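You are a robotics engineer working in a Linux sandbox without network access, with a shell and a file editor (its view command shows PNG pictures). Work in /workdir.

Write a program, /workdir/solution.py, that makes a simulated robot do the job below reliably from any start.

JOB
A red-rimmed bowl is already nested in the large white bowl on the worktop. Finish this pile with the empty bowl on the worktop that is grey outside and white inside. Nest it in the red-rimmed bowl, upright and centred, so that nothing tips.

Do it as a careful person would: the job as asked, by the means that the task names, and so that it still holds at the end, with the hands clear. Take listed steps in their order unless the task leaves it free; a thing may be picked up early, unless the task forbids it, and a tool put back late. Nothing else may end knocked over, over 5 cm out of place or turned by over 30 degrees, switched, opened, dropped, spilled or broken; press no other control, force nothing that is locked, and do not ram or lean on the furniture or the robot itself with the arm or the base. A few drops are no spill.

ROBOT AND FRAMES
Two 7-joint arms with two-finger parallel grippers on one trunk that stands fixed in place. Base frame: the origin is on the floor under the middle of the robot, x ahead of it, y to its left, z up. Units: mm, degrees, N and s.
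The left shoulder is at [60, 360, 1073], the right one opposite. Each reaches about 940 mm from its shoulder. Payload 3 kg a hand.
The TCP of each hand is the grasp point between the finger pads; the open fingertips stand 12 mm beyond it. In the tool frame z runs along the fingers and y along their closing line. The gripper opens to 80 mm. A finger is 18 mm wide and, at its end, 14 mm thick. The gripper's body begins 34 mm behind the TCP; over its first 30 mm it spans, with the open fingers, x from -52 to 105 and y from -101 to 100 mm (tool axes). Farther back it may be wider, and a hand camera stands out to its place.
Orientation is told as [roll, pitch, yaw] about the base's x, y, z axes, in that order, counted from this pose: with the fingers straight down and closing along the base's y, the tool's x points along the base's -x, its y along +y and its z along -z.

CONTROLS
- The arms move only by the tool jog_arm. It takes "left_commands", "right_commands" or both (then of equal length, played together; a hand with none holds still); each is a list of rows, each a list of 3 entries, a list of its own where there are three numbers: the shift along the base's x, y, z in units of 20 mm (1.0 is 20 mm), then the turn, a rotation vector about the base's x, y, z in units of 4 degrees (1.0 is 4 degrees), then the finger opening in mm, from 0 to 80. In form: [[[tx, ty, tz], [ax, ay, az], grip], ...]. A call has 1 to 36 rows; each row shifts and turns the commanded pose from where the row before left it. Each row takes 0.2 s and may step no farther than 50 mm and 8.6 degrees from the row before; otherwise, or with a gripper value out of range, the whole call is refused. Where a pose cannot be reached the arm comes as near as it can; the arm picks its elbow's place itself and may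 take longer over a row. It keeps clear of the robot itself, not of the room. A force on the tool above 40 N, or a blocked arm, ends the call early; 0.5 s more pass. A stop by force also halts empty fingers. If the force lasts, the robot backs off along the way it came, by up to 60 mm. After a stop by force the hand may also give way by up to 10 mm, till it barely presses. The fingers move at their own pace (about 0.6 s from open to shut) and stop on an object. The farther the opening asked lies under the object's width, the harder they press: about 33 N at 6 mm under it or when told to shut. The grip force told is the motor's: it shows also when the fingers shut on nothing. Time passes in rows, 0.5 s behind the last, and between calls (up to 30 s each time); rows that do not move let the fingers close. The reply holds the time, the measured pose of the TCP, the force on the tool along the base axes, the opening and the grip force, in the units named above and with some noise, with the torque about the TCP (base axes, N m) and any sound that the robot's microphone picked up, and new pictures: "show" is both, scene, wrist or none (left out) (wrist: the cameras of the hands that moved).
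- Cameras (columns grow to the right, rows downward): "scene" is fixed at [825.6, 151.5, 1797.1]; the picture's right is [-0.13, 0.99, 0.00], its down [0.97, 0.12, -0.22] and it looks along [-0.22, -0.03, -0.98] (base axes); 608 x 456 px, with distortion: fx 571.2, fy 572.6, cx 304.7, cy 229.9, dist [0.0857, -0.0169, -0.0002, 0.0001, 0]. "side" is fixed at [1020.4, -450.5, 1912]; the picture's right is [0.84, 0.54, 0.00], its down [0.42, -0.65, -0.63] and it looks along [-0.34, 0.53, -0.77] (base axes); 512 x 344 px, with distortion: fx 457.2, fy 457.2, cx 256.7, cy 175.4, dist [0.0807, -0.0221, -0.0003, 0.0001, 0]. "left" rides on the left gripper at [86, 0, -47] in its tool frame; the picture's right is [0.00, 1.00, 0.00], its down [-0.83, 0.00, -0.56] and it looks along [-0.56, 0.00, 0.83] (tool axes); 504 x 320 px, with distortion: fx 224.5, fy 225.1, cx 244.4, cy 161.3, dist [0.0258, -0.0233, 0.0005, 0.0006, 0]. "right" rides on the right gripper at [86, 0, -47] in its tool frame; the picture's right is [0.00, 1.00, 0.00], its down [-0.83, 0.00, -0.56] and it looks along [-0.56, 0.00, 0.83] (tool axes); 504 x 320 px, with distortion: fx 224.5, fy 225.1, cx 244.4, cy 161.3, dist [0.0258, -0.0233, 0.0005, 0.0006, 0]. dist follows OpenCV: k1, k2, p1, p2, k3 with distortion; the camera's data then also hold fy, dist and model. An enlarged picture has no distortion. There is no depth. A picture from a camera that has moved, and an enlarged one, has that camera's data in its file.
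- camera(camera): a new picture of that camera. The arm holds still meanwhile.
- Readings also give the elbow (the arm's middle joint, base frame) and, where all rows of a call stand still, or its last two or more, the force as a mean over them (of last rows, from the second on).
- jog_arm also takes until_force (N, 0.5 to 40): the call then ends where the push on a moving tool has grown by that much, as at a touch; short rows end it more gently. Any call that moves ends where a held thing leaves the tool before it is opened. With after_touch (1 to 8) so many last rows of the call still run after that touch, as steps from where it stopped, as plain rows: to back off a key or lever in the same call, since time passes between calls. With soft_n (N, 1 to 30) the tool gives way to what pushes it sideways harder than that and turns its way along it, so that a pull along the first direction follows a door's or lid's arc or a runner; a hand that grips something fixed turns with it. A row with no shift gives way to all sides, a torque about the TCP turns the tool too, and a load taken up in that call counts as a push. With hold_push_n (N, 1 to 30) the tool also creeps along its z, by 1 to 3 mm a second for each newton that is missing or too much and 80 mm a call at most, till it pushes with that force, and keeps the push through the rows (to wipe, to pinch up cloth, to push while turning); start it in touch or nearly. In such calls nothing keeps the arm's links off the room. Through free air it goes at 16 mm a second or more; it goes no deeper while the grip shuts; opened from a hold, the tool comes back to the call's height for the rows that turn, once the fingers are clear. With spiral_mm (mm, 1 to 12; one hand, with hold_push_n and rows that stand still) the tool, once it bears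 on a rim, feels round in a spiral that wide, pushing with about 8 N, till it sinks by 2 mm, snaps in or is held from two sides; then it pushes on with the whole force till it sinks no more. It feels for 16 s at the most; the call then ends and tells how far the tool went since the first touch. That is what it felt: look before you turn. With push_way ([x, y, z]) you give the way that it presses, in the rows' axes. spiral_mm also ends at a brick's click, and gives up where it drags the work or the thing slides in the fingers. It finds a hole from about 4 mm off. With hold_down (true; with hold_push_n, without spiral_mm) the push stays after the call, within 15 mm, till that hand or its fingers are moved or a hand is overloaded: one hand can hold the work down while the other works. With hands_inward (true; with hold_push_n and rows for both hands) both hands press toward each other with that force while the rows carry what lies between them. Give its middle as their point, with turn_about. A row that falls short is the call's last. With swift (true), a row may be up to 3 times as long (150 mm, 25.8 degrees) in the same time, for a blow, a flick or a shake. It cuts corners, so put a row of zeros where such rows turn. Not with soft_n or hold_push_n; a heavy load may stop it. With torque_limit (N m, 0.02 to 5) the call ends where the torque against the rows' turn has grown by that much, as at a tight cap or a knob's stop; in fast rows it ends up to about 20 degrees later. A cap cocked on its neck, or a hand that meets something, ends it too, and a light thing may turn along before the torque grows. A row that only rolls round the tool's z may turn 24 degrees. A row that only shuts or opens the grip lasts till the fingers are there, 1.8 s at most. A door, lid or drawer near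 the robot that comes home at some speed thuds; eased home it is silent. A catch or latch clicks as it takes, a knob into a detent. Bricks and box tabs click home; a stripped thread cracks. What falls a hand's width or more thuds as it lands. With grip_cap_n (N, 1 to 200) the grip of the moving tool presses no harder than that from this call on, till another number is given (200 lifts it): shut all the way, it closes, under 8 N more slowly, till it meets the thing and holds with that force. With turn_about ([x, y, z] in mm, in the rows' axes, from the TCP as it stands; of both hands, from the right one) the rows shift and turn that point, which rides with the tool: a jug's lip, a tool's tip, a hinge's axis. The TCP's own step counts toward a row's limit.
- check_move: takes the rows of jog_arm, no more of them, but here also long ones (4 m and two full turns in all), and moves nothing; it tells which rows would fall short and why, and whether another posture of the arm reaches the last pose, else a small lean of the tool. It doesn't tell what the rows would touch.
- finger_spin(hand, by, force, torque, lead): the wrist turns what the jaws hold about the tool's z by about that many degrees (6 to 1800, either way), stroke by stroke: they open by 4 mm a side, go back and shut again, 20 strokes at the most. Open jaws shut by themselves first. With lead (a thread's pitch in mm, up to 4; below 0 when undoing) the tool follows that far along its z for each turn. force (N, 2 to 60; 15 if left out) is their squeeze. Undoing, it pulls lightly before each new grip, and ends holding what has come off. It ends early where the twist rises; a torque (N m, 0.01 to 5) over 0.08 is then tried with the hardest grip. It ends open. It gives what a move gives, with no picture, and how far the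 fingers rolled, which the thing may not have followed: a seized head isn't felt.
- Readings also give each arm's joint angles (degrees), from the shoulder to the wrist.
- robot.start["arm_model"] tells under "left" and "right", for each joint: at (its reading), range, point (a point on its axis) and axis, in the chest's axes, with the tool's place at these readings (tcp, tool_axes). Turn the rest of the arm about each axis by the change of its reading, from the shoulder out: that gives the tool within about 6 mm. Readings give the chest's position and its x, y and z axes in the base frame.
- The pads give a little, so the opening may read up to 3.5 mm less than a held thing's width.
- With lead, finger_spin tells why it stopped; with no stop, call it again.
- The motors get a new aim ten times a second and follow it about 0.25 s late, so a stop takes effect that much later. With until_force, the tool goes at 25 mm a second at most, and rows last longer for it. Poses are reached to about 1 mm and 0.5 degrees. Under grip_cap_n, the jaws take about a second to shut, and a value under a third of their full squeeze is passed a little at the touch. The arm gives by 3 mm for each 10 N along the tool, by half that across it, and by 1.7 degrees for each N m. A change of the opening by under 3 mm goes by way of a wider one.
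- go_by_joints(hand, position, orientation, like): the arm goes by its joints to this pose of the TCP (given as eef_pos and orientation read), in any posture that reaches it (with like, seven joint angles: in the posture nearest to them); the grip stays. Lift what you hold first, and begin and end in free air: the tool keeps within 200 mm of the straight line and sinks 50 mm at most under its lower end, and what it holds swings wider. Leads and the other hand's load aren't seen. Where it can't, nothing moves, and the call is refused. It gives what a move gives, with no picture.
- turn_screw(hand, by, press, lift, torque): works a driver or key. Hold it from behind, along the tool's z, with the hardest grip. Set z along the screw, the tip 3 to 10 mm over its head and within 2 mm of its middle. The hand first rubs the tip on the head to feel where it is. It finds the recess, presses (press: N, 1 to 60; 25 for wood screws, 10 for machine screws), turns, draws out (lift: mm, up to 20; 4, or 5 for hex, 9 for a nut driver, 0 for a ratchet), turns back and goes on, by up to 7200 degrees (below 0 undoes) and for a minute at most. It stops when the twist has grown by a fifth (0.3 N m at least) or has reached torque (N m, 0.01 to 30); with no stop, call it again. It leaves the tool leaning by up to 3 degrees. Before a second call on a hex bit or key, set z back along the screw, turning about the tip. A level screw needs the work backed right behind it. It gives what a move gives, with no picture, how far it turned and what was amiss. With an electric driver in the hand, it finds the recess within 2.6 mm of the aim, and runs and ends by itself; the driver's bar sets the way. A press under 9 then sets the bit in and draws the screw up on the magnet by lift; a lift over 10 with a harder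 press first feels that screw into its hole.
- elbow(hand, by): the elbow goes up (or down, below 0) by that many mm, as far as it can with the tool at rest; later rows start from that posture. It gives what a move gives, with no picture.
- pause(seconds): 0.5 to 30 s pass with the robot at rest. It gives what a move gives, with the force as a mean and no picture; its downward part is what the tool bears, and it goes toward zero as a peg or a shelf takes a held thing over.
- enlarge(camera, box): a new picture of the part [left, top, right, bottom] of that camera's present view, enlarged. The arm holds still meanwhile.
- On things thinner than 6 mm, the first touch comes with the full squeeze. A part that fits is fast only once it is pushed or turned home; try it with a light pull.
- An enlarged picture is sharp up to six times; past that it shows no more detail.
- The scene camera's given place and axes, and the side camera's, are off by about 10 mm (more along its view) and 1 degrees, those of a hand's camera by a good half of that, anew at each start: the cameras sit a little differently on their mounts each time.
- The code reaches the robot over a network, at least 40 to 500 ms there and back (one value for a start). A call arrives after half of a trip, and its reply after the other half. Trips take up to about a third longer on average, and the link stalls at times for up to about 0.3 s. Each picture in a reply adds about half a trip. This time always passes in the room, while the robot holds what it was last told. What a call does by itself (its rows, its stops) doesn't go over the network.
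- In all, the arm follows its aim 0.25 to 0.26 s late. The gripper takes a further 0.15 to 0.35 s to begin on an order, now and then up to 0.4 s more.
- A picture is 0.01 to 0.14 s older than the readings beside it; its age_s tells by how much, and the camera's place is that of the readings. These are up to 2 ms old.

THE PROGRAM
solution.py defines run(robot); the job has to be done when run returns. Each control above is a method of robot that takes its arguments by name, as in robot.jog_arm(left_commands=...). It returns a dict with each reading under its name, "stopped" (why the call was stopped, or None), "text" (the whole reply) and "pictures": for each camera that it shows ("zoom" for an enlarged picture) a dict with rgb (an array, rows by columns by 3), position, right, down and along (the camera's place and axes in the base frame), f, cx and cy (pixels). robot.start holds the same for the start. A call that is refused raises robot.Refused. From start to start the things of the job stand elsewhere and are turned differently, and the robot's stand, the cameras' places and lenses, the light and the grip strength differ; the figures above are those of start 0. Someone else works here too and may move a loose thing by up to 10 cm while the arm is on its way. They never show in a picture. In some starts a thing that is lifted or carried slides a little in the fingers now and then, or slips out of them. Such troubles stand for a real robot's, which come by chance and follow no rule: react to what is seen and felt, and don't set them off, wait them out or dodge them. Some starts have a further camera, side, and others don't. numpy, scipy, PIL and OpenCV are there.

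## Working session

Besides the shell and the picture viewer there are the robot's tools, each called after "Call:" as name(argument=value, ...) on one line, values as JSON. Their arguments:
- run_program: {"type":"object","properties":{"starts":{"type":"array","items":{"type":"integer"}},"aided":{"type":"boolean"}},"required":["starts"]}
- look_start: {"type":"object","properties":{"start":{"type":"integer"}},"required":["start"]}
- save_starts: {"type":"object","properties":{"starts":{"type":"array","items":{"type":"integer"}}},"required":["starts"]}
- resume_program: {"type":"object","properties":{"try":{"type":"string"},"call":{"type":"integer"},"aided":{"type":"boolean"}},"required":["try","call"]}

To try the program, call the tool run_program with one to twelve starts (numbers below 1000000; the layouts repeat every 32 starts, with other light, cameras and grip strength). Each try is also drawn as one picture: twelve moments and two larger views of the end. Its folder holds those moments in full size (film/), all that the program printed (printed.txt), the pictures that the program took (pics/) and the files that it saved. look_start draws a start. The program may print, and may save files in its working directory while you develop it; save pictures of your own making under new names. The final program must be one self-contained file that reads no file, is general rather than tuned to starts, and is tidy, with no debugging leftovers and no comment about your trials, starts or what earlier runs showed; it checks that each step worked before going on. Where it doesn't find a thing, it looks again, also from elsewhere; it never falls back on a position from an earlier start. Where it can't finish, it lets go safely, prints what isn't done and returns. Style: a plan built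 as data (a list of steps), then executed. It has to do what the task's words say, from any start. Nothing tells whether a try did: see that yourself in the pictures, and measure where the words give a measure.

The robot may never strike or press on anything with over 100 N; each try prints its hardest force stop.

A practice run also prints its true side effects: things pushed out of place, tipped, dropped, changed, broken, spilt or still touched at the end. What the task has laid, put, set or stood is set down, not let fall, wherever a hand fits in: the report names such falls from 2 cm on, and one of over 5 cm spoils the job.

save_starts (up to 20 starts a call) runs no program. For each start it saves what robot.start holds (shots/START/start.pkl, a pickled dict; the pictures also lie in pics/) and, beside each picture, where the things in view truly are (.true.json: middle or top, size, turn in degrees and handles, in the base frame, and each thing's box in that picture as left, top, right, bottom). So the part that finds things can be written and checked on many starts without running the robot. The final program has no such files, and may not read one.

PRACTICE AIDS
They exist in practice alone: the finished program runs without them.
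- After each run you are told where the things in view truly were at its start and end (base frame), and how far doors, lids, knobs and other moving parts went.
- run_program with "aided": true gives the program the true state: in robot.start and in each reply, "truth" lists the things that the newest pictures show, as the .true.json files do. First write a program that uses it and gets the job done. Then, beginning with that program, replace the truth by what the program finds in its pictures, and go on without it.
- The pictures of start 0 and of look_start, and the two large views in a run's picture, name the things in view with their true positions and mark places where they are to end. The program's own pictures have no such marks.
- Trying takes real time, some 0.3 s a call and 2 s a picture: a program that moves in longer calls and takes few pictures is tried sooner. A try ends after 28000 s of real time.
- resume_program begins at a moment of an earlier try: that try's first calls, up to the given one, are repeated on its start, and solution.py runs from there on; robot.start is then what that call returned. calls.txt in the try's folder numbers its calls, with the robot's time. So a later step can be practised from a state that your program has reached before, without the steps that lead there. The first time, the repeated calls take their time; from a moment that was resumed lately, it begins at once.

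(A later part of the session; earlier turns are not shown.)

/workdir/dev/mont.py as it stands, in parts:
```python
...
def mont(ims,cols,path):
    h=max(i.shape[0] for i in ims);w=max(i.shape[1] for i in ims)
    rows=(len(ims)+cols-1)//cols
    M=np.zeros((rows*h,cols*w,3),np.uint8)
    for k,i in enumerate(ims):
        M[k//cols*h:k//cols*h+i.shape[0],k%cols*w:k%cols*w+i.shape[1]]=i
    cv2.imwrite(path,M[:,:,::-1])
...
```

```bash
cd /workdir && cat dev/part2.py && cat dev/hook.py
```

```text
# ---------------------------------------------------------------- moving

SHOULDER = np.array([60.0, 360.0, 1073.0])
WRIST_BEHIND, WRIST_ASIDE = 207.0, 88.0
MAX_STRETCH = 713.0
FINGERTIP = 12.0
HAND_BOXES = [((-52, -101, -200), (35, 101, -34)), ((35, -25, -200), (105, 25, -34))]
OPEN_FINGERS_BOX = ((-12, -50, -34), (12, 50, FINGERTIP))


class Setback(Exception):
    """A step's check has failed."""


class Frame(namedtuple("Frame", "position axes")):
    """A pose of the tool."""

    def shifted(self, shift):
        return Frame(self.position + shift, self.axes)

    def backed(self, distance):
        return self.shifted(-distance * self.axes[:, 2])

    def twisted(self, vector):
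        return Frame(self.position, self.axes @ turn(vector))

    def carry(self, pose, other):
        """Where a bowl that is held at pose in this frame comes to be in the other one."""
        change = other.axes @ self.axes.T
        return pose_of(other.position + change @ (pose[:3] - self.position), change @ axis_of(pose))

    def touches(self, points, boxes):
        local = (points - self.position) @ self.axes
        return any(((local + 4 > low) & (local - 4 < high)).all(1).any() for low, high in boxes)


def heading(azimuth):
    return turn(azimuth * UP)[:, 0]


def spoke(pose, azimuth):
    """The direction from the middle of a bowl's rim to its point at that azimuth."""
    axis, way = axis_of(pose), heading(azimuth)
    return unit(way - (way @ axis) * axis)


def outward_from_zero(limit, step):
    return sorted(span(limit, step), key=abs)


class Arm:
    def __init__(self, robot, hand):
        self.robot, self.hand = robot, hand
        self.side = 1 if hand == "left" else -1
        self.shoulder = SHOULDER * [1, self.side, 1]
        self.home = self.shoulder + [420, 0, 170]
        self.read(robot.start)
        self.aim = self.frame
        self.opening = 80.0

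    def read(self, reply):
        self.reply = reply
        angles = Rotation.from_euler("xyz", reply[self.hand + "_orientation"], degrees=True)
        self.frame = Frame(np.array(reply[self.hand + "_eef_pos"], float), angles.as_matrix() * [-1, 1, -1])
        self.width = reply[self.hand + "_grip_width"]

    def near_side(self, place):
        """The azimuth from a place toward the shoulder."""
        return np.degrees(np.arctan2(self.shoulder[1] - place[1], self.shoulder[0] - place[0]))

    def leaning(self, way, lean, up=UP):
        """Tool axes with the hand leaning that way from up, and the fingers closing along it."""
        sine, cosine = np.sin(np.radians(lean)), np.cos(np.radians(lean))
        y, z = self.side * (sine * up - cosine * way), -cosine * up - sine * way
        return np.column_stack([np.cross(y, z), y, z])

    def reaches(self, frame):
        x, y, z = (self.shoulder - frame.backed(WRIST_BEHIND).position) @ frame.axes
        return np.hypot(np.hypot(x, y) - WRIST_ASIDE, z) < MAX_STRETCH

    def move(self, target=None, opening=None, pace=35.0, rest=2, **options):
        """Ease along a straight line, by up to pace mm a row. Gives the reason of a stop, or None."""
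        target = target or self.aim
        if opening is not None:
            self.opening = float(np.clip(opening, 0, 80))
        shift = target.position - self.aim.position
        swing = Rotation.from_matrix(target.axes @ self.aim.axes.T).as_rotvec(degrees=True)
        count = min(int(max(np.linalg.norm(shift) / pace, np.linalg.norm(swing) / 7)) + 3, 36 - rest)
        shares = np.array([min(k + 1, count - k, 3) for k in range(count)] + [0] * rest)
        rows = [[(share * shift / 20).tolist(), (share * swing / 4).tolist(), self.opening]
                for share in shares / shares.sum()]
        self.read(self.robot.jog_arm(**{self.hand + "_commands": rows}, **options))
        stop = self.reply["stopped"]
        if not stop and np.linalg.norm(self.frame.position - target.position) > 8:
            stop = "the arm fell short of its aim"
        self.aim = self.frame if stop else target
        return stop

    def go(self, *arguments, **options):
        """A move that has to arrive."""
        stop = self.move(*arguments, **options)
        if stop:
            raise Setback(stop)


# ---------------------------------------------------------------- the job

WORKTOP = 850.0
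WALL_LEAN = 18.0        # of the grey bowl's wall, just under its rim
WALL_RADIUS = 72.5
WALL_WIDTHS = (1.5, 7.5)  # what the opening reads with that wall between the pads
PINCH_DEPTH = 4.0       # of the TCP under the rim: deeper, the outer finger won't fit into the pile
SEAT = 942.0            # height of the grey rim once it is nested
CARRY_HEIGHT = 1035.0   # of the grey rim, with the bowl's foot well over the pile
TRAVEL_HEIGHT = 1035.0  # of the empty hand's TCP
LEVEL, UPRIGHT = 3.0, 7.0  # the tilt that is aimed for, and the most that is accepted
CENTRED = 10.0


class Job:
    def __init__(self, robot):
        self.robot = robot
        self.arm, self.other = Arm(robot, "left"), Arm(robot, "right")
        self.cameras = [name for name in ("scene", "left", "right", "side") if name in robot.start["pictures"]]
        self.mounts = {}
        self.pile = self.bowl = None
        self.hold = None   # (tool frame, bowl pose) as last seen together
        self.place = None  # the free spot that the bowl was taken from

    # ---- looking

    def view(self, camera, reply=None):
        reply = reply or self.robot.camera(camera=camera)
        return View(reply["pictures"][camera], self.mounts.get(camera, np.zeros(6)))

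    def look_from(self, frame, **options):
        self.arm.go(frame, show="wrist", **options)
        return self.view(self.arm.hand, self.arm.reply)

    def viewpoint(self, pose, distance=130.0):
        way = heading(self.arm.near_side(pose))
        axes = self.arm.leaning(way, WALL_LEAN)
        middle = np.r_[pose[:2], max(pose[2], GREY.top)]
        frame = Frame(middle + 60 * way + 25 * axes[:, 0], axes).backed(distance)
        for _ in range(30):
            if not self.arm.reaches(frame):
                frame = frame.shifted(10 * way)
        return frame

    def nested_poses(self):
        return self.pile + grid(span(12, 4), span(12, 4), [0, 5, 10], span(40, 4), span(40, 4))

    def spot(self, shape):
        """Rough poses of a bowl from any camera: standing, nested, or leaning near its last place."""
        families = [grid(np.arange(350, 1100, 4), span(560, 4), [shape.top], [0], [0])]
        if shape is GREY and self.bowl is not None and self.pile is not None:
            leaning = grid(span(180, 6), span(180, 6), [0, 25, 50], span(30, 15), span(30, 15))
            families += [self.nested_poses(), leaning + np.r_[self.bowl[:2], shape.top, 0, 0]]
        views = {}
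        for poses in families:
            for camera in self.cameras:
                if camera not in views:
                    views[camera] = self.view(camera)
                fit = locate(views[camera], shape, poses, tries=6)
                if fit:
                    yield fit.pose

    def sightings(self, shape):
        """Rough poses as seen from here, then with the arm drawn back, then from other places."""
        yield from self.spot(shape)
        for x, y in ((560, 360), (650, 120), (850, 0), (850, 300)):
            self.arm.go(self.viewpoint(np.array([x, y * self.arm.side, shape.top]), 320))
            yield from self.spot(shape)
        raise Setback(f"the {shape.name} is nowhere to be seen")

    def is_nested(self):
        return apart(self.bowl, self.pile) < 40 and abs(self.bowl[2] - SEAT) < 30

    def pile_points(self):
        return np.vstack([ring(self.pile, radius, depth) for radius, depth in ((95, 0), (105, 6), (95, 35))])

    # ---- holding

    def is_holding(self):
        return self.hold is not None and self.arm.opening == 0 and self.arm.width > WALL_WIDTHS[0]

    def check_hold(self, view):
        """See how the bowl sits in the fingers now, and mask it in the view."""
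        frame = self.arm.frame
        self.bowl = self.hold[0].carry(self.hold[1], frame)
        if not self.is_holding():
            raise Setback("the bowl has slipped out of the fingers")
        fit = locate(view, GREY, self.bowl[None], LOOSE / 5, blur=2)
        if not fit or fit.rim.share < 0.7:
            slides = grid(span(16, 4), span(30, 5), span(8, 8), span(4, 4), span(8, 4))
            frames = Frame(frame.position + slides[:, 3:] @ frame.axes[:, 1:].T, frame.axes @ turn(slides[:, :3]))
            slid = locate(view, GREY, frame.carry(self.bowl, frames), blur=5, tries=6)
            if slid and (not fit or slid.rim.share > fit.rim.share + 0.1):
                fit = slid
        if not fit:
            raise Setback("can't see how the bowl sits in the fingers")
        self.bowl = fit.pose
        self.hold = (frame, fit.pose)
        view.cover(np.vstack([ring(fit.pose, radius, depth) for radius, depth in ((78, 0), (70, 28), (42, 70))]))

    def levelled(self, middle):
        """The tool frame that holds the bowl level with the middle of its rim there."""
        frame, bowl = self.hold
        righting = turn([bowl[4], -bowl[3], 0])
        offset = righting @ (frame.position - bowl[:3])
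        spin = self.arm.near_side(middle) - np.degrees(np.arctan2(offset[1], offset[0]))
        for extra in outward_from_zero(70, 10):
            change = turn((spin + extra) * UP)
            target = Frame(middle + change @ offset, change @ righting @ frame.axes)
            if self.arm.reaches(target) and not target.touches(self.pile_points(), HAND_BOXES):
                return target
        raise Setback("the hand can't set the bowl down there as it is held")

    def seated(self):
        """The tool frame as the bowl comes to rest in the pile."""
        return self.levelled(np.r_[self.pile[:2], SEAT + 5])

    def over_pile(self, height):
        """The tool frame on the slanting way down into the pile, with the grey rim at that height."""
        rise = height - (SEAT + 5)
        return self.seated().shifted(rise * UP + 0.3 * max(rise - 25, 0) * heading(self.arm.near_side(self.pile)))

    def pinch(self, preferred):
        """A free grip on the rim. The hand pitches along the rim only where the reach needs it."""
        axis = axis_of(self.bowl)
        for pitch in (0, 20, 35):
            for offset in sorted(span(90, 15), key=lambda offset: abs(offset - preferred)):
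                way = spoke(self.bowl, self.arm.near_side(self.bowl) + offset)
                frame = Frame(self.bowl[:3] + WALL_RADIUS * way, self.arm.leaning(way, WALL_LEAN, axis))
                frame = frame.backed(pitch / 20 - PINCH_DEPTH).twisted([0, pitch, 0])
                corners = frame.position + grid([-52, 105], [-101, 101], [-34]) @ frame.axes.T
                if (not self.arm.reaches(frame) or corners[:, 2].min() < WORKTOP + 25
                        or frame.touches(self.pile_points(), HAND_BOXES + [OPEN_FINGERS_BOX])):
                    continue
                self.hold = (frame, self.bowl)
                try:
                    self.seated()
                    return frame
                except Setback:
                    continue
        raise Setback("no grip on the rim is free and within reach")

    def rise(self):
        """Draw the empty fingers out the way they went in, and up over everything."""
        if self.arm.frame.position[2] < TRAVEL_HEIGHT - 10:
            self.arm.move(self.arm.aim.backed(40), pace=8, rest=0)
            self.arm.move(self.arm.aim.shifted(max(TRAVEL_HEIGHT - self.arm.aim.position[2], 0) * UP), rest=0)

    def free_hand(self):
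        """After a setback: put a bowl that is still held back on its spot, and get clear."""
        arm = self.arm
        if self.is_holding():
            down = self.levelled(self.place)
            if apart(self.bowl, self.place) > 40:
                arm.move(arm.aim.shifted((CARRY_HEIGHT - self.bowl[2]) * UP), pace=20)
                arm.move(down.shifted((CARRY_HEIGHT - self.place[2]) * UP), pace=20)
            if arm.frame.position[2] > down.position[2] + 25:
                arm.move(down.shifted(25 * UP), pace=15)
            if arm.frame.position[2] > down.position[2] + 4 and self.is_holding():
                arm.move(down.shifted(-4 * UP), pace=2, until_force=2.5)
            arm.move(opening=40)
        self.hold = None
        self.rise()

    # ---- levelling

    def push_frames(self):
        """Where a fingertip meets a high part of the nested rim, and where that part is level."""
        high = np.degrees(np.arctan2(-self.bowl[4], -self.bowl[3]))
        for offset in outward_from_zero(70, 10):
            start = self.bowl[:3] + WALL_RADIUS * spoke(self.bowl, high + offset)
            end = np.r_[self.pile[:2], SEAT] + WALL_RADIUS * heading(high + offset)
            way = heading(self.arm.near_side(end))
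            for lean, roll, edge in ((12, 0, 6), (20, 0, 6), (28, 0, 6), (25, 90, 3), (40, 90, 3)):
                axes = self.arm.leaning(way, lean)
                tip = FINGERTIP * axes[:, 2] - edge * self.arm.side * axes[:, 1]
                first, last = (Frame(point - tip, axes).twisted([0, 0, roll * self.arm.side]) for point in (start, end))
                if (self.arm.reaches(first) and self.arm.reaches(last)
                        and not first.touches(ring(self.bowl, GREY.rim), HAND_BOXES)
                        and not last.touches(self.pile_points(), HAND_BOXES)):
                    return first, last
        return None

    def inspect(self):
        """Measure the pile and the grey bowl in it."""
        view = self.look_from(self.viewpoint(self.pile, 115))
        pile = locate(view, RED, around(self.pile, 110, 2), STANDING, blur=2)
        if not pile:
            raise Setback("the red rim isn't in view")
        self.pile = pile.pose
        bowl = locate(view, GREY, self.nested_poses(), blur=2)
        if not bowl:
            raise Setback("the grey bowl isn't in the pile")
        self.bowl = bowl.pose

    # ---- the steps

    def choose_hand(self, attempt):
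        self.bowl = next(self.sightings(GREY))
        if self.bowl[1] * self.arm.side < 0:
            self.arm, self.other = self.other, self.arm
        self.other.go(Frame(self.other.home, self.other.aim.axes))

    def measure_pile(self, attempt):
        self.mounts = {}
        for rough in self.sightings(RED):
            fits = []
            for roll in (-90 * self.arm.side, 0):
                rough = np.r_[rough[:2], RED.top, 0, 0]
                view = self.look_from(self.viewpoint(rough).twisted([0, 0, roll]), opening=56)
                fits.append(locate(view, RED, around(rough, 90, 3, rise=8), blur=2))
                if not fits[-1]:
                    break
                rough = fits[-1].pose
            if all(fits) and apart(fits[0].pose, fits[1].pose) < 22:
                self.mounts[self.arm.hand], self.pile = calibrate(fits)
                return

    def measure_bowl(self, attempt):
        for rough in self.sightings(GREY):
            view = self.look_from(self.viewpoint(rough), opening=56)
            fit = (locate(view, GREY, around(np.r_[rough[:2], GREY.top, 0, 0], 130, 2), blur=2)
                   or locate(view, GREY, around(rough, 45, 3, rise=36), blur=2))
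            if fit:
                self.bowl = fit.pose
                return "level the bowl" if self.is_nested() else None

    def reach_round_rim(self, attempt):
        preferred = (0, -15, 15, -30, 30)[attempt % 5]
        for _ in range(3):
            view = self.look_from(self.pinch(preferred).backed(60), opening=56)
            fit = locate(view, GREY, around(self.bowl, 20, 2), blur=2.5)
            if not fit:
                raise Setback("the bowl is no longer where it was")
            moved, self.bowl = apart(fit.pose, self.bowl), fit.pose
            if moved < 6:
                break
        if tilt_of(self.bowl) < 3 and abs(self.bowl[2] - GREY.top) < 3:
            self.bowl[2:] = GREY.top, 0, 0
        view = self.look_from(self.pinch(preferred), pace=5, until_force=6)
        fit = locate(view, GREY, around(self.bowl, 6, 2), LOOSE / 5, blur=2.5)
        if not fit or apart(fit.pose, self.bowl) > 10:
            raise Setback("the rim isn't between the fingers")

    def grip_rim(self, attempt):
        self.place = self.bowl[:3]
        view = self.look_from(self.arm.aim, opening=0)
        if not WALL_WIDTHS[0] < self.arm.width < WALL_WIDTHS[1]:
            raise Setback(f"the fingers shut to {self.arm.width} mm, not flat on the wall")
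        self.check_hold(view)

    def lift_bowl(self, attempt):
        away = np.r_[unit(self.bowl[:2] - self.pile[:2]) * np.clip(192 - apart(self.bowl, self.pile), 0, 15), 0]
        self.arm.go(self.arm.aim.shifted(12 * UP + away), pace=6, rest=0)
        self.check_hold(self.look_from(self.arm.aim.shifted((CARRY_HEIGHT - 12 - self.bowl[2]) * UP), pace=20))

    def carry_to_pile(self, attempt):
        for _ in range(4):
            view = self.look_from(self.over_pile(CARRY_HEIGHT), pace=25)
            self.check_hold(view)
            fit = locate(view, RED, around(self.pile, 110, 2), STANDING, blur=2)
            seen = fit.pose if fit else next(self.spot(RED), None)
            if seen is None:
                break
            moved, self.pile = apart(seen, self.pile), np.r_[seen[:2], RED.top, 0, 0]
            if fit and moved < 6 and tilt_of(self.bowl) < 6:
                return
        raise Setback("the pile isn't under the bowl")

    def lower_bowl(self, attempt):
        view = self.look_from(self.over_pile(SEAT + 32), pace=5, until_force=6)
        self.check_hold(view)
        fit = locate(view, RED, around(self.pile, 8, 1), STANDING, blur=2)
        if not fit:
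            raise Setback("the pile isn't under the bowl")
        self.pile = fit.pose
        seat = self.seated()
        seat = seat.shifted(np.r_[1.5 * unit(self.pile[:2] - seat.position[:2]), 0])
        self.arm.go(seat.shifted(12 * UP), pace=5)
        self.arm.move(seat.shifted(-4 * UP), pace=1, until_force=3, show="wrist")
        self.check_hold(self.view(self.arm.hand, self.arm.reply))
        if self.bowl[2] > SEAT + 15 or apart(self.bowl, self.pile) > CENTRED:
            raise Setback("the bowl hasn't come down into the pile")

    def let_go(self, attempt):
        held = self.arm.width
        self.arm.move(opening=held + 6)
        if self.arm.width < held + 2:
            raise Setback("the fingers haven't opened")
        self.arm.move(self.arm.aim.backed(35), pace=3, rest=0)

    def level_bowl(self, attempt):
        self.inspect()
        for _ in range(5):
            frames = self.push_frames() if tilt_of(self.bowl) > LEVEL else None
            if not frames:
                break
            first, last = frames
            self.arm.go(first.backed(80), opening=0, rest=0)
            self.arm.go(first.backed(8), pace=15)
            self.arm.move(last, pace=1.5, until_force=6)
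            self.rise()
            self.inspect()
        if tilt_of(self.bowl) > UPRIGHT or apart(self.bowl, self.pile) > CENTRED or not self.is_nested():
            raise Setback(f"the bowl leans by {tilt_of(self.bowl):.0f} degrees "
                          f"and is {apart(self.bowl, self.pile):.0f} mm off the middle")

    def withdraw(self, attempt):
        self.arm.go(Frame(self.arm.home, self.arm.aim.axes), opening=80)


# action checks its own result and may name a step to skip to; after a setback the plan goes on
# at back_to, until the step has failed that many times.
Step = namedtuple("Step", "name action back_to tries")
PLAN = [
    Step("choose the hand", Job.choose_hand, "choose the hand", 2),
    Step("measure the pile", Job.measure_pile, "measure the pile", 2),
    Step("measure the bowl", Job.measure_bowl, "measure the pile", 2),
    Step("reach round the rim", Job.reach_round_rim, "measure the bowl", 6),
    Step("grip the rim", Job.grip_rim, "measure the bowl", 5),
    Step("lift the bowl", Job.lift_bowl, "measure the bowl", 6),
    Step("carry it to the pile", Job.carry_to_pile, "measure the pile", 6),
    Step("lower it into the pile", Job.lower_bowl, "measure the pile", 5),
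    Step("let go", Job.let_go, "measure the pile", 2),
    Step("level the bowl", Job.level_bowl, "measure the pile", 2),
    Step("withdraw", Job.withdraw, "withdraw", 2),
]


def run(robot):
    job = Job(robot)
    names = [step.name for step in PLAN]
    failures = Counter()
    index = 0
    while index < len(PLAN):
        step = PLAN[index]
        try:
            skip_to = step.action(job, sum(failures.values()))
            index = names.index(skip_to) if skip_to else index + 1
        except (Setback, robot.Refused) as trouble:
            print(f"Setback at '{step.name}': {trouble}")
            failures[step.name] += 1
            index = names.index(step.back_to)
            with suppress(Setback, robot.Refused):
                job.free_hand()
            if failures[step.name] >= step.tries:
                with suppress(Setback, robot.Refused):
                    job.withdraw(0)
                print("Not done: " + ", ".join(names[names.index(step.name):]))
                return
    print(f"Nested: the grey bowl leans by {tilt_of(job.bowl):.1f} degrees "
          f"and is {apart(job.bowl, job.pile):.1f} mm off the middle.")


# ---- development hook (not part of the final program)
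import pickle as _pk, sys as _sys
np.set_printoptions(precision=1,suppress=True,linewidth=200,floatmode='fixed')
_run=run; _LOG=[]; _T={}; _J=[]
def _w(*a): print(*a,file=open('log.txt','a'))
def _who():
    f=_sys._getframe(2); n=[]
    while f and f.f_code.co_name not in('run',):
        if f.f_code.co_name not in('move','go','look_from','view','locate','call'): n.append(f.f_code.co_name)
        f=f.f_back
    return '<'.join(n[:2])
class _R:
    def __init__(s,r):
        s.r=r; s.start=r.start; s.Refused=r.Refused
        for t in r.start.get('truth') or []: _T.setdefault(t['name'],{}).update(t)
    def __getattr__(s,n):
        def call(**k):
            r=getattr(s.r,n)(**k); who=_who()
            for t in r.get('truth') or []: _T.setdefault(t['name'],{}).update(t)
            _LOG.append((who,dict(r),{k:dict(v) for k,v in _T.items()}))
            b=_T.get('cereal bowl',{}); nb=_T.get('noodle bowl',{})
            h='right' if 'right_commands' in k else 'left'
            if n=='jog_arm': _w(len(_LOG),who,f"t{r['clock']:.0f}",np.array(r[h+'_eef_pos']),np.array(r[h+'_orientation']),'F',np.array(r.get(h+'_mean force',r[h+'_force'])),'w',r[h+'_grip_width'],(r['stopped'] or '')[30:56],*(('|',b.get('centre'),b.get('tilt'),nb.get('top'),nb.get('tilt')) if b else ()))
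            else: _w(len(_LOG),who,n,k)
            return r
        return call
_loc=locate
def locate(view,shape,poses,*a,**k):
    f=_loc(view,shape,poses,*a,**k)
    _w('      see',shape.name[:4],len(poses),*((f.pose,f'{f.rim.share:.2f} {f.floor.share:.2f}') if f else (None,)))
    return f
_cal=calibrate
def calibrate(f):
    m=_cal(f); _w('      mount',*m); return m
def run(robot):
    try: _run(_R(robot))
    finally: _pk.dump(_LOG,open('log.pkl','wb'))
```

```bash
cd /workdir && cat runs/005_start8/log.txt | cut -c1-230; ls runs/005_start8 runs/005_start8/pics | head -80
```

```text
1 spot<sightings camera {'camera': 'scene'}
      see grey 52828 [697.8  70.8 911.1   0.5   1.2] 0.87 1.00
2 choose_hand t3 [ 479.8 -360.3 1242.8] [0.0 0.0 0.0] F [ 0.1 -0.1  0.2] w 80.1  | [699.0, 81.0, 884.0] 0 [905.0, -14.0, 865.0] None
3 spot<sightings camera {'camera': 'scene'}
      see red- 52828 [905.9 -22.1 949.1   0.3   0.5] 1.00 0.97
4 measure_pile t8 [ 825.4   41.5 1065.5] [ -0.2 -18.0 -24.0] F [-0.1 -0.0  0.1] w 56.2  | [699.0, 81.0, 884.0] 0 [905.0, -14.0, 865.0] 0
      see red- 18605 [895.2 -12.2 943.0   1.0   0.2] 0.97 0.93
5 measure_pile t12 [ 815.0   50.3 1065.8] [  17.8    0.0 -113.8] F [0.1 0.1 0.1] w 56.2  | [699.0, 81.0, 884.0] 0 [905.0, -14.0, 865.0] 0
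      see red- 18605 [905.0  -3.1 943.7   0.9  -1.2] 0.97 0.78
      mount [ 0.7  3.0  7.3 -0.6  0.7  0.3] [905.5 -12.7 942.0   0.0   0.0]
6 spot<sightings camera {'camera': 'scene'}
      see grey 52828 [633.0 552.8 903.5  -8.4   0.2] 0.60 0.71
7 measure_bowl t18 [ 530.2  542.9 1041.7] [ 18.2   0.1 -71.5] F [-0.1 -0.3 -0.3] w 56.2  | [699.0, 81.0, 884.0] 0 [905.0, -14.0, 865.0] 0
      see grey 17161 None
      see grey 18259 None
8 spot<sightings camera {'camera': 'left'}
      see grey 52828 None
9 spot<sightings camera {'camera': 'right'}
      see grey 52828 [688.6  76.0 915.2  -0.8  -0.3] 1.00 1.00
10 measure_bowl t24 [ 609.1  138.7 1041.3] [  18.0    0.1 -113.9] F [-0.3  0.4  0.2] w 56.2  | [699.0, 81.0, 884.0] 0 [905.0, -14.0, 865.0] 0
      see grey 17161 [698.8  82.2 919.2   0.4   0.2] 0.86 1.00
11 reach_round_rim t27 [617.7 118.0 972.8] [  18.1   -0.4 -113.4] F [ 0.0 -0.1  0.1] w 56.2  | [699.0, 81.0, 884.0] 0 [905.0, -14.0, 865.0] 0
      see grey 441 [698.8  82.2 919.2   0.4   0.0] 0.89 0.81
12 reach_round_rim t31 [634.7 109.5 915.0] [  17.9    0.1 -113.4] F [ 0.2 -0.1  0.2] w 56.2  | [699.0, 81.0, 884.0] 0 [905.0, -14.0, 865.0] 0
      see grey 49 [699.0  82.3 918.6  -0.0   0.2] 0.80 0.94
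13 grip_rim t34 [634.7 109.7 914.7] [  17.7    0.1 -113.3] F [0.1 0.7 0.2] w 3.2  | [699.0, 80.0, 884.0] 0 [905.0, -14.0, 865.0] 0
      see grey 1 [699.3  81.2 919.0  -0.1   0.0] 0.83 0.89
14 lift_bowl t35 [634.5 109.8 926.4] [  17.8   -0.1 -113.4] F [ 0.5  0.7 -3.7] w 3.3  | [699.0, 80.0, 896.0] 0 [905.0, -14.0, 865.0] 0
15 lift_bowl t38 [ 634.7  109.7 1030.4] [  17.8   -0.1 -113.4] F [-0.2 -0.0 -3.3] w 3.3  | [699.0, 79.0, 1000.0] 0 [905.0, -14.0, 865.0] 0
      see grey 1 [ 699.4   80.6 1034.4    0.4    0.2] 0.94 0.67
16 carry_to_pile t41 [ 824.2   22.7 1030.3] [  18.3    0.4 -112.9] F [-0.2 -0.2 -3.0] w 3.3  | [889.0, -7.0, 1000.0] 1 [905.0, -14.0, 865.0] 0
      see grey 1 None
      see grey 5265 None
17 free_hand t44 [ 824.1   22.7 1030.4] [  18.4    0.4 -112.9] F [-0.1  0.2 -3.4] w 3.3  | [889.0, -7.0, 1000.0] 1 [905.0, -14.0, 865.0] 0
18 free_hand t47 [ 635.1  109.6 1030.5] [  18.2    0.3 -112.4] F [-0.2  0.1 -3.2] w 3.3  | [700.0, 80.0, 1000.0] 1 [905.0, -14.0, 865.0] 0
19 free_hand t50 [635.5 109.2 938.2] [  18.2    0.3 -112.4] F [ 0.0 -0.1 -3.4] w 3.3  | [700.0, 80.0, 907.0] 1 [905.0, -14.0, 865.0] 0
20 free_hand t54 [635.7 108.6 914.5] [  18.2    0.3 -112.4] F [-0.4  0.9 -3.2] w 3.2  the force on the tool cha | [701.0, 80.0, 884.0] 1 [905.0, -14.0, 865.0] 0
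21 free_hand t56 [635.7 108.6 914.5] [  18.2    0.3 -112.4] F [-0.1  0.0 -0.4] w 40.2  | [701.0, 80.0, 884.0] 0 [905.0, -14.0, 865.0] 0
22 rise<free_hand t58 [624.4 114.5 951.7] [  18.2    0.3 -112.4] F [ 0.8 -0.2 -0.1] w 40.2  | [701.0, 80.0, 884.0] 0 [905.0, -14.0, 865.0] 0
23 rise<free_hand t60 [ 624.0  113.8 1034.9] [  18.2    0.3 -112.4] F [ 0.6  0.3 -1.1] w 40.2  | [701.0, 80.0, 884.0] 0 [905.0, -14.0, 865.0] 0
24 spot<sightings camera {'camera': 'scene'}
      see red- 52828 [905.8 -22.1 949.0   0.0   0.6] 1.00 0.97
25 measure_pile t64 [ 824.3   42.7 1066.1] [  0.0 -18.1 -24.6] F [ 0.1  0.1 -0.1] w 56.2  | [701.0, 80.0, 884.0] 0 [905.0, -14.0, 865.0] 0
      see red- 18605 [894.9 -12.3 943.0   1.0   0.2] 0.97 0.90
26 measure_pile t69 [ 812.9   50.6 1066.6] [  18.1   -0.2 -114.1] F [-0.3  0.2 -0.1] w 56.2  | [701.0, 80.0, 884.0] 0 [905.0, -14.0, 865.0] 0
      see red- 18605 [905.2  -2.9 943.9   0.9  -1.2] 0.96 0.80
      mount [ 0.9  3.1  7.6 -0.6  0.7  0.3] [905.6 -13.0 942.0   0.0   0.0]
27 spot<sightings camera {'camera': 'scene'}
      see grey 52828 None
28 spot<sightings camera {'camera': 'left'}
      see grey 52828 [701.5  80.5 918.0   0.4   0.4] 1.00 1.00
29 measure_bowl t74 [ 619.3  144.7 1043.1] [  18.0   -0.3 -113.5] F [-0.3  0.2 -0.0] w 56.2  | [701.0, 80.0, 884.0] 0 [905.0, -14.0, 865.0] 0
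      see grey 17161 [701.4  80.7 919.0   0.4   0.2] 0.86 1.00
30 reach_round_rim t76 [630.8 136.7 973.4] [  18.0   -0.6 -128.4] F [ 0.0  0.2 -0.3] w 56.2  | [701.0, 80.0, 884.0] 0 [905.0, -14.0, 865.0] 0
      see grey 441 [701.9  80.7 918.6   0.4   0.3] 0.88 0.89
31 reach_round_rim t80 [644.7 125.6 914.4] [  18.0    0.1 -128.4] F [ 0.2 -0.2 -0.4] w 56.2  | [701.0, 80.0, 884.0] 0 [905.0, -14.0, 865.0] 0
      see grey 49 [701.9  80.6 918.9   0.3   0.3] 0.85 0.88
32 grip_rim t83 [644.6 125.4 914.7] [  18.1    0.1 -128.6] F [-0.1 -0.5  0.6] w 3.4  | [702.0, 83.0, 884.0] 1 [905.0, -14.0, 865.0] 0
      see grey 1 [703.8  85.5 919.4   0.9   1.4] 0.71 0.86
33 lift_bowl t85 [644.9 126.5 927.0] [  17.9   -0.1 -128.4] F [ 0.2  0.0 -2.5] w 3.4  | [702.0, 84.0, 895.0] 1 [905.0, -14.0, 865.0] 0
34 lift_bowl t87 [ 644.7  126.3 1030.2] [  17.9   -0.1 -128.4] F [ 0.2  0.1 -3.4] w 3.4  | [702.0, 84.0, 998.0] 1 [905.0, -14.0, 865.0] 0
      see grey 1 [ 702.9   85.9 1033.1    1.6    0.5] 0.90 0.71
35 carry_to_pile t91 [ 822.0   23.9 1030.7] [  18.9    1.1 -117.5] F [ 0.3  0.1 -3.4] w 3.3  | [887.0, -6.0, 1000.0] 0 [905.0, -14.0, 865.0] 0
      see grey 1 None
      see grey 5265 None
36 free_hand t93 [ 822.0   23.9 1030.9] [  18.9    1.1 -117.5] F [-0.1  0.0 -3.3] w 3.5  | [887.0, -6.0, 1000.0] 0 [905.0, -14.0, 865.0] 0
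37 free_hand t97 [ 634.7  109.3 1031.0] [  18.8    1.0 -117.0] F [ 0.2 -0.1 -3.1] w 3.5  | [700.0, 80.0, 1000.0] 0 [905.0, -14.0, 865.0] 0
38 free_hand t100 [635.5 109.7 939.7] [  18.8    1.0 -117.0] F [ 0.0  0.1 -3.3] w 3.5  | [701.0, 80.0, 909.0] 0 [905.0, -14.0, 865.0] 0
39 free_hand t104 [635.0 109.7 914.8] [  18.8    1.0 -117.0] F [ 0.0  0.4 -3.1] w 3.5  the force on the tool cha | [700.0, 80.0, 884.0] 0 [905.0, -14.0, 865.0] 0
40 free_hand t105 [635.0 109.7 914.8] [  18.8    1.0 -117.0] F [ 0.0  0.1 -0.3] w 39.4  | [701.0, 80.0, 884.0] 0 [905.0, -14.0, 865.0] 0
41 rise<free_hand t107 [622.9 115.2 953.1] [  18.8    1.0 -117.0] F [-0.6  0.5  0.1] w 39.4  | [701.0, 80.0, 884.0] 0 [905.0, -14.0, 865.0] 0
42 rise<free_hand t109 [ 623.7  115.9 1035.8] [  18.8    1.0 -117.0] F [ 0.0 -0.5 -0.5] w 39.4  | [701.0, 80.0, 884.0] 0 [905.0, -14.0, 865.0] 0
43 spot<sightings camera {'camera': 'scene'}
      see red- 52828 [905.8 -22.1 949.0   0.1   0.6] 1.00 0.97
44 measure_pile t114 [ 824.3   42.8 1065.5] [  0.1 -18.0 -24.5] F [0.2 0.3 0.1] w 55.5  | [701.0, 80.0, 884.0] 0 [905.0, -14.0, 865.0] 0
      see red- 18605 [895.3 -12.1 943.3   1.0   0.2] 0.98 0.90
45 measure_pile t118 [ 814.7   52.0 1065.8] [  18.3    0.1 -114.2] F [-0.2 -0.0  0.1] w 55.5  | [701.0, 80.0, 884.0] 0 [905.0, -14.0, 865.0] 0
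      see red- 18605 [905.2  -3.2 943.7   1.0  -1.1] 0.96 0.85
      mount [ 0.6  3.0  7.4 -0.6  0.8  0.3] [905.6 -12.7 942.0   0.0   0.0]
46 spot<sightings camera {'camera': 'scene'}
      see grey 52828 [628.7 539.1 920.1  -2.9   5.9] 0.73 0.63
47 measure_bowl t125 [ 524.8  532.4 1044.0] [ 18.2  -0.1 -72.8] F [-0.2 -0.0 -0.1] w 55.5  | [701.0, 80.0, 884.0] 0 [905.0, -14.0, 865.0] 0
      see grey 17161 None
      see grey 18259 None
48 spot<sightings camera {'camera': 'left'}
      see grey 52828 [521.4 292.5 930.7   4.1   1.2] 0.53 0.60
49 measure_bowl t129 [ 424.5  331.8 1053.7] [ 18.1   0.0 -98.4] F [-0.1 -0.4  0.1] w 55.5  | [701.0, 80.0, 884.0] 0 [905.0, -14.0, 865.0] 0
      see grey 17161 [556.6 400.2 926.2   2.5   2.1] 0.53 0.63
50 reach_round_rim t132 [473.5 372.6 983.8] [ 15.0  -1.1 -70.5] F [ 0.1  0.0 -0.4] w 55.5  | [701.0, 80.0, 884.0] 0 [905.0, -14.0, 865.0] 0
      see grey 441 None
51 rise<free_hand t134 [ 463.3  369.7 1023.3] [ 15.0  -1.1 -70.5] F [-0.8 -0.2 -0.2] w 55.5  | [701.0, 80.0, 884.0] 0 [905.0, -14.0, 865.0] 0
52 rise<free_hand t135 [ 463.2  369.2 1034.6] [ 15.0  -1.1 -70.5] F [0.1 0.9 0.8] w 55.5  | [701.0, 80.0, 884.0] 0 [905.0, -14.0, 865.0] 0
53 spot<sightings camera {'camera': 'scene'}
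      see grey 52828 [700.2  69.7 913.6   0.4   1.1] 0.88 1.00
54 measure_bowl t139 [ 619.0  133.0 1040.6] [  18.0   -0.1 -114.4] F [0.2 0.0 0.2] w 55.5  | [701.0, 80.0, 884.0] 0 [905.0, -14.0, 865.0] 0
      see grey 17161 [701.0  81.1 918.7   0.4   0.3] 0.87 1.00
55 reach_round_rim t142 [647.6 153.2 971.2] [  18.1   -0.4 -143.6] F [ 0.4  0.0 -0.1] w 55.5  | [701.0, 80.0, 884.0] 0 [905.0, -14.0, 865.0] 0
      see grey 441 [701.5  80.7 918.1   0.3   0.5] 0.88 0.78
56 reach_round_rim t146 [658.6 137.5 913.8] [  18.0    0.2 -143.6] F [-0.3 -0.3 -0.3] w 55.5  | [701.0, 80.0, 884.0] 0 [905.0, -14.0, 865.0] 0
      see grey 49 [701.5  80.8 918.7   0.4   0.4] 0.91 0.56
57 grip_rim t150 [658.8 137.7 913.9] [  18.0    0.2 -143.4] F [ 0.5  0.2 -0.2] w 4.3  | [700.0, 79.0, 884.0] 0 [905.0, -14.0, 865.0] 0
      see grey 1 [700.7  80.4 918.9  -0.1   0.4] 0.98 0.61
58 lift_bowl t151 [658.4 138.0 926.4] [  17.9    0.3 -143.6] F [-0.1  0.0 -3.3] w 4.3  | [699.0, 80.0, 896.0] 1 [905.0, -14.0, 865.0] 0
59 lift_bowl t154 [ 658.4  137.3 1030.6] [  17.9    0.3 -143.6] F [-0.0  0.0 -3.2] w 4.3  | [699.0, 79.0, 1000.0] 1 [905.0, -14.0, 865.0] 0
      see grey 1 None
      see grey 5265 [ 699.3   82.4 1035.7   -0.0   -0.7] 0.84 1.00
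60 carry_to_pile t158 [ 825.2   22.4 1028.9] [  18.8   -0.1 -114.3] F [ 0.4  0.0 -3.0] w 4.3  | [889.0, -9.0, 999.0] 0 [905.0, -14.0, 865.0] 0
      see grey 1 [ 887.6   -5.8 1035.4    0.1    0.1] 0.89 0.69
      see red- 12321 [905.6 -12.9 942.1   0.0   0.0] 1.00 0.64
61 lower_bowl t162 [841.6  14.8 967.3] [  18.8    0.1 -113.8] F [-0.2  0.0 -3.1] w 4.3  | [906.0, -16.0, 938.0] 0 [905.0, -14.0, 865.0] 0
      see grey 1 None
      see grey 5265 None
62 free_hand t166 [ 842.0   14.7 1029.0] [  18.8    0.0 -113.8] F [-0.1  0.2 -3.5] w 4.3  | [906.0, -16.0, 999.0] 0 [905.0, -14.0, 865.0] 0
63 free_hand t171 [ 638.1  107.9 1029.3] [  18.8    0.0 -113.8] F [-0.0  0.2 -3.2] w 4.3  | [703.0, 77.0, 1000.0] 0 [905.0, -14.0, 865.0] 0
64 free_hand t174 [638.6 107.7 937.2] [  18.8    0.0 -113.8] F [ 0.3 -0.2 -3.2] w 4.3  | [703.0, 77.0, 907.0] 0 [905.0, -14.0, 865.0] 0
65 free_hand t177 [638.3 107.9 913.6] [  18.9    0.0 -113.8] F [-0.3 -0.7 -2.2] w 4.3  the force on the tool cha | [703.0, 77.0, 884.0] 1 [905.0, -14.0, 865.0] 0
66 free_hand t179 [638.3 107.8 913.6] [  18.9    0.0 -113.8] F [ 0.1  0.0 -0.5] w 40.3  | [703.0, 77.0, 884.0] 0 [905.0, -14.0, 865.0] 0
67 rise<free_hand t182 [626.2 113.3 951.4] [  18.9    0.1 -113.8] F [-0.2  0.4  0.2] w 40.3  | [703.0, 77.0, 884.0] 0 [905.0, -14.0, 865.0] 0
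68 rise<free_hand t183 [ 626.1  113.7 1035.0] [  18.9    0.1 -113.8] F [ 0.0 -0.3  0.4] w 40.3  | [703.0, 77.0, 884.0] 0 [905.0, -14.0, 865.0] 0
69 spot<sightings camera {'camera': 'scene'}
      see red- 52828 [905.8 -22.1 949.0   0.1   0.6] 1.00 0.97
70 measure_pile t188 [ 824.9   41.4 1065.7] [  0.0 -18.0 -24.1] F [ 0.3 -0.3  0.3] w 56.3  | [703.0, 77.0, 884.0] 0 [905.0, -14.0, 865.0] 0
      see red- 18605 [894.9 -12.4 942.9   1.0   0.2] 0.98 0.97
71 measure_pile t192 [ 813.4   50.8 1066.0] [  18.4   -0.1 -113.8] F [-0.2  0.1  0.3] w 56.3  | [703.0, 77.0, 884.0] 0 [905.0, -14.0, 865.0] 0
      see red- 18605 [904.9  -3.0 943.8   0.9  -1.2] 0.97 0.75
      mount [ 1.0  3.0  7.4 -0.6  0.7  0.3] [905.3 -12.9 942.0   0.0   0.0]
72 spot<sightings camera {'camera': 'scene'}
      see grey 52828 None
73 spot<sightings camera {'camera': 'left'}
      see grey 52828 [703.3  77.9 918.3   0.1   0.2] 1.00 0.93
74 measure_bowl t198 [ 622.4  141.1 1043.3] [  18.1   -0.2 -113.9] F [-0.5 -0.1 -0.3] w 56.3  | [703.0, 77.0, 884.0] 0 [905.0, -14.0, 865.0] 0
      see grey 17161 [703.6  78.0 918.4   0.3   0.6] 0.86 1.00
75 reach_round_rim t200 [615.0  68.5 972.6] [ 17.7  -0.9 -83.9] F [-0.1 -0.8 -0.1] w 56.3  | [703.0, 77.0, 884.0] 0 [905.0, -14.0, 865.0] 0
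      see grey 441 [703.2  78.5 918.9   0.3   0.2] 0.86 0.82
76 reach_round_rim t205 [633.2  69.0 914.5] [ 17.9   0.1 -83.8] F [-0.3 -0.3  0.1] w 56.3  | [703.0, 77.0, 884.0] 0 [905.0, -14.0, 865.0] 0
      see grey 49 [703.3  78.6 918.8   0.1   0.1] 0.87 1.00
77 grip_rim t207 [633.2  68.8 914.5] [ 17.8   0.2 -84.0] F [ 0.1 -0.8 -0.1] w 4.3  | [704.0, 78.0, 884.0] 0 [905.0, -14.0, 865.0] 0
      see grey 1 [704.0  79.5 918.6   0.0   0.1] 0.85 0.95
78 lift_bowl t209 [632.8  70.0 925.7] [ 18.0   0.0 -83.8] F [-0.7  0.4 -4.8] w 4.3  | [703.0, 79.0, 895.0] 1 [905.0, -14.0, 865.0] 0
79 lift_bowl t211 [ 633.0   69.7 1030.6] [ 18.0   0.0 -83.8] F [ 0.1 -0.2 -3.0] w 4.3  | [703.0, 79.0, 1000.0] 1 [905.0, -14.0, 865.0] 0
      see grey 1 [ 703.7   81.0 1034.6    0.5    0.7] 1.00 0.95
80 carry_to_pile t214 [ 822.5   22.7 1030.2] [  18.5    0.6 -116.7] F [ 0.0 -0.2 -3.3] w 4.3  | [887.0, -8.0, 1000.0] 0 [905.0, -14.0, 865.0] 0
      see grey 1 None
      see grey 5265 [ 886.7   -6.0 1035.1    0.5    0.1] 0.90 0.74
      see red- 12321 [905.3 -13.1 941.9   0.0   0.0] 1.00 0.64
81 lower_bowl t220 [840.6  14.5 968.8] [  19.1    0.9 -116.7] F [ 0.0 -0.1 -3.5] w 4.3  | [906.0, -15.0, 939.0] 1 [905.0, -14.0, 865.0] 0
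      see grey 1 [905.7 -14.3 974.0  -0.2   0.2] 0.93 0.75
      see red- 289 [905.7 -12.7 941.8   0.0   0.0] 0.88 0.71
82 lower_bowl t222 [842.2  15.4 955.5] [  19.1    0.9 -116.7] F [ 0.2 -0.0 -3.2] w 4.3  | [907.0, -15.0, 926.0] 1 [905.0, -14.0, 865.0] 0
83 lower_bowl t226 [841.8  14.3 944.3] [  18.8    0.9 -116.6] F [ 2.7  0.2 -3.0] w 4.3  the force on the tool cha | [907.0, -16.0, 914.0] 1 [905.0, -13.0, 865.0] 0
      see grey 1 [906.8 -14.6 949.3   0.0  -0.0] 0.96 0.70
84 let_go t228 [842.8  14.3 945.5] [  18.8    0.8 -116.6] F [ 0.6 -0.4  1.5] w 9.9  | [905.0, -16.0, 913.0] 3 [903.0, -13.0, 865.0] 0
85 let_go t231 [832.1  19.4 977.6] [  18.8    0.9 -116.7] F [-1.2 -0.2  0.9] w 10.3  | [901.0, -15.0, 909.0] 3 [902.0, -13.0, 865.0] 0
86 inspect<level_bowl t233 [ 828.4   49.3 1051.8] [  18.0    0.1 -114.0] F [ 0.2 -0.2  0.2] w 10.3  | [901.0, -15.0, 909.0] 3 [902.0, -13.0, 865.0] 0
      see red- 12321 [902.4 -11.7 942.0   0.1   0.0] 0.82 0.17
      see grey 64827 [901.5 -12.3 944.1   2.1   2.4] 0.99 1.00
87 level_bowl t238 [ 814.9  -47.4 1020.8] [ -0.2  40.0 151.6] F [0.4 0.6 0.8] w 0.0  | [901.0, -15.0, 909.0] 3 [902.0, -13.0, 865.0] 0
88 level_bowl t241 [855.5 -69.4 965.8] [ -0.1  40.0 151.7] F [ 0.2 -0.1 -0.2] w 0.0  | [901.0, -15.0, 909.0] 3 [902.0, -13.0, 865.0] 0
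89 level_bowl t244 [861.4 -71.2 954.7] [ -0.2  40.0 151.7] F [-0.1  1.1  2.0] w 0.0  | [904.0, -11.0, 909.0] 3 [902.0, -13.0, 865.0] 0
90 rise<level_bowl t246 [838.3 -58.9 984.1] [ -0.1  40.1 151.8] F [-0.2  0.2 -0.4] w 0.0  | [904.0, -11.0, 909.0] 3 [902.0, -13.0, 865.0] 0
91 rise<level_bowl t247 [ 838.0  -59.5 1035.2] [ -0.1  40.0 151.7] F [0.5 0.3 0.7] w 0.0  | [904.0, -11.0, 909.0] 3 [902.0, -13.0, 865.0] 0
92 inspect<level_bowl t252 [ 825.4   48.8 1051.8] [  18.2    0.1 -114.1] F [ 0.1  0.3 -0.1] w 0.0  | [904.0, -11.0, 909.0] 3 [902.0, -13.0, 865.0] 0
      see red- 12321 [902.3 -12.0 942.2   0.2  -0.0] 0.81 0.33
      see grey 64827 [902.7 -10.6 944.1  -1.8  -1.3] 0.99 0.97
93 withdraw t257 [ 480.5  359.7 1243.9] [  18.0    0.3 -114.1] F [ 0.1  0.1 -0.5] w 80.1  | [904.0, -11.0, 909.0] 3 [902.0, -13.0, 865.0] 0
runs/005_start8:
calls.txt
film
film.png
log.pkl
log.txt
pics
printed.txt
solution.py

runs/005_start8/pics:
000_left.json
000_left.png
000_right.json
000_right.png
000_scene.json
000_scene.png
000_side.json
000_side.png
001_scene.json
001_scene.png
003_scene.json
003_scene.png
004_left.json
004_left.png
005_left.json
005_left.png
007_scene.json
007_scene.png
008_left.json
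008_left.png
010_left.json
010_left.png
011_right.json
011_right.png
012_left.json
012_left.png
014_left.json
014_left.png
015_left.json
015_left.png
017_left.json
017_left.png
019_left.json
019_left.png
021_left.json
021_left.png
032_scene.json
032_scene.png
033_left.json
033_left.png
034_left.json
034_left.png
036_scene.json
036_scene.png
037_left.json
037_left.png
038_left.json
038_left.png
039_left.json
039_left.png
041_left.json
041_left.png
042_left.json
042_left.png
045_left.json
045_left.png
046_left.json
046_left.png
058_scene.json
058_scene.png
059_left.json
059_left.png
060_left.json
060_left.png
062_scene.json
062_scene.png
063_left.json
063_left.png
064_left.json
```

```bash
cd /workdir && cat dev/t5.py dev/t6.py dev/mont.py dev/mp.py
```

```text
import sys,pickle,json,time,glob
sys.path.insert(0,'dev')
from part1 import *
np.set_printoptions(precision=1,suppress=True,linewidth=200,floatmode='fixed',sign=' ')
M=pickle.load(open('dev/mounts.pkl','rb'))
rng=np.random.default_rng(0)
S=grid(span(16,4),span(30,5),span(8,8),span(4,4),np.arange(-4,13,4))
def slid(pose,p,R,S):
    Q=turn(S[:,:3]@R.T)
    return pose_of(p+Q@(pose[:3]-p)+S[:,3:]@R[:,1:].T,Q@axis_of(pose))
E=[]
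for d in sorted(glob.glob('runs/004*')):
    L=pickle.load(open(d+'/log.pkl','rb'))
    for tag,r,pl,pr,T in L:
        if tag not in ('down','shut','lift','lift2','over','lower','lower2'): continue
        tr=np.array(T['cereal bowl']['centre'])
        v=View(r['pictures']['left'],M[d])
        g=slid(np.r_[tr+34*UP,0,0],*pl,rng.uniform(-1,1,(1,5))*[12,20,5,2,5]-[0,0,0,0,3])[0]
        t=time.time()
        f=locate(v,GREY,slid(g,*pl,S),blur=5)
        if f is None: print(d,tag,'NONE'); continue
        e=np.r_[f.pose[:3]-34*axis_of(f.pose)-tr,f.pose[3:],tilt_of(f.pose)-T['cereal bowl']['tilt'],10*f.rim.share,10*f.floor.share,time.time()-t]; E.append(e)
        if abs(e[5])>1.5 or np.abs(e[:3]).max()>3: print(d,tag,e)
E=np.array(E);print(len(E),E.mean(0),E.std(0),E.min(0))
import sys,pickle
sys.path.insert(0,'dev')
from part1 import *
from mont import mont
np.set_printoptions(precision=1,suppress=True,linewidth=200,floatmode='fixed',sign=' ')
M=pickle.load(open('dev/mounts.pkl','rb'))
ims=[]
for s,tg in ((11,'lift2'),(12,'down'),(13,'lift2'),(14,'lift2'),(4,'lift2'),(5,'lift2')):
    d=f'runs/004_start{s}'
    tag,r,pl,pr,T=[e for e in pickle.load(open(d+'/log.pkl','rb')) if e[0]==tg][0]
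    tr=np.array(T['cereal bowl']['centre']); v=View(r['pictures']['left'],M[d])
    f=refine(v,GREY,np.r_[tr+34*UP,0,0],LOOSE,5)
    print(s,f.pose-np.r_[tr+34*UP,0,0],f.rim.share,f.floor.share)
    im=v.picture['rgb'].copy()
    for p in v.project(ring(f.pose,GREY.rim,count=120)): cv2.circle(im,tuple(np.rint(p).astype(int)),1,(255,0,0),-1)
    for e in (f.rim,f.floor):
        for p in e.pixels: cv2.circle(im,tuple(np.rint(p).astype(int)),1,(0,255,0),-1)
    ims.append(im)
mont(ims,3,'dev/a.png')
import pickle,sys,numpy as np,cv2
def mont(ims,cols,path):
    h=max(i.shape[0] for i in ims);w=max(i.shape[1] for i in ims)
    rows=(len(ims)+cols-1)//cols
    M=np.zeros((rows*h,cols*w,3),np.uint8)
    for k,i in enumerate(ims):
        M[k//cols*h:k//cols*h+i.shape[0],k%cols*w:k%cols*w+i.shape[1]]=i
    cv2.imwrite(path,M[:,:,::-1])
if __name__=='__main__':
    cam=sys.argv[1];ims=[]
    for s in sys.argv[3:]:
        p=pickle.load(open(f'shots/{s}/start.pkl','rb'))['pictures']
        if cam not in p: continue
        im=np.ascontiguousarray(p[cam]['rgb']).copy()
        cv2.putText(im,s,(5,25),0,0.9,(255,255,0),2);ims.append(im)
    mont(ims,3,sys.argv[2])
import sys,cv2,os
sys.path.insert(0,'/workdir/dev')
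from mont import mont
ims=[]
for f in sys.argv[3:]:
    im=cv2.imread(f)[:,:,::-1].copy(); cv2.putText(im,os.path.basename(f)[:-4],(5,18),0,0.55,(255,255,0),1); ims.append(im)
mont(ims,int(sys.argv[2]),sys.argv[1])
```

```bash
cd /workdir && cat > dev/v.py <<'EOF'
import sys,pickle,cv2,numpy as np
sys.path.insert(0,'/workdir/dev')
from mont import mont
# v.py run cols n1 n2 ...
L=pickle.load(open(sys.argv[1]+'/log.pkl','rb'))
ims=[]
for n in sys.argv[3:]:
    who,r,T=L[int(n)-1]
    for c,p in r['pictures'].items():
        im=p['rgb'].copy(); cv2.putText(im,f'{n} {who} {c}',(5,18),0,0.55,(255,255,0),1); ims.append(im)
mont(ims,int(sys.argv[2]),'/workdir/dev/a.png')
EOF
python dev/v.py runs/005_start8 3 15 16 35 59 61 80 46 48 49
```

```text
(no output)
```

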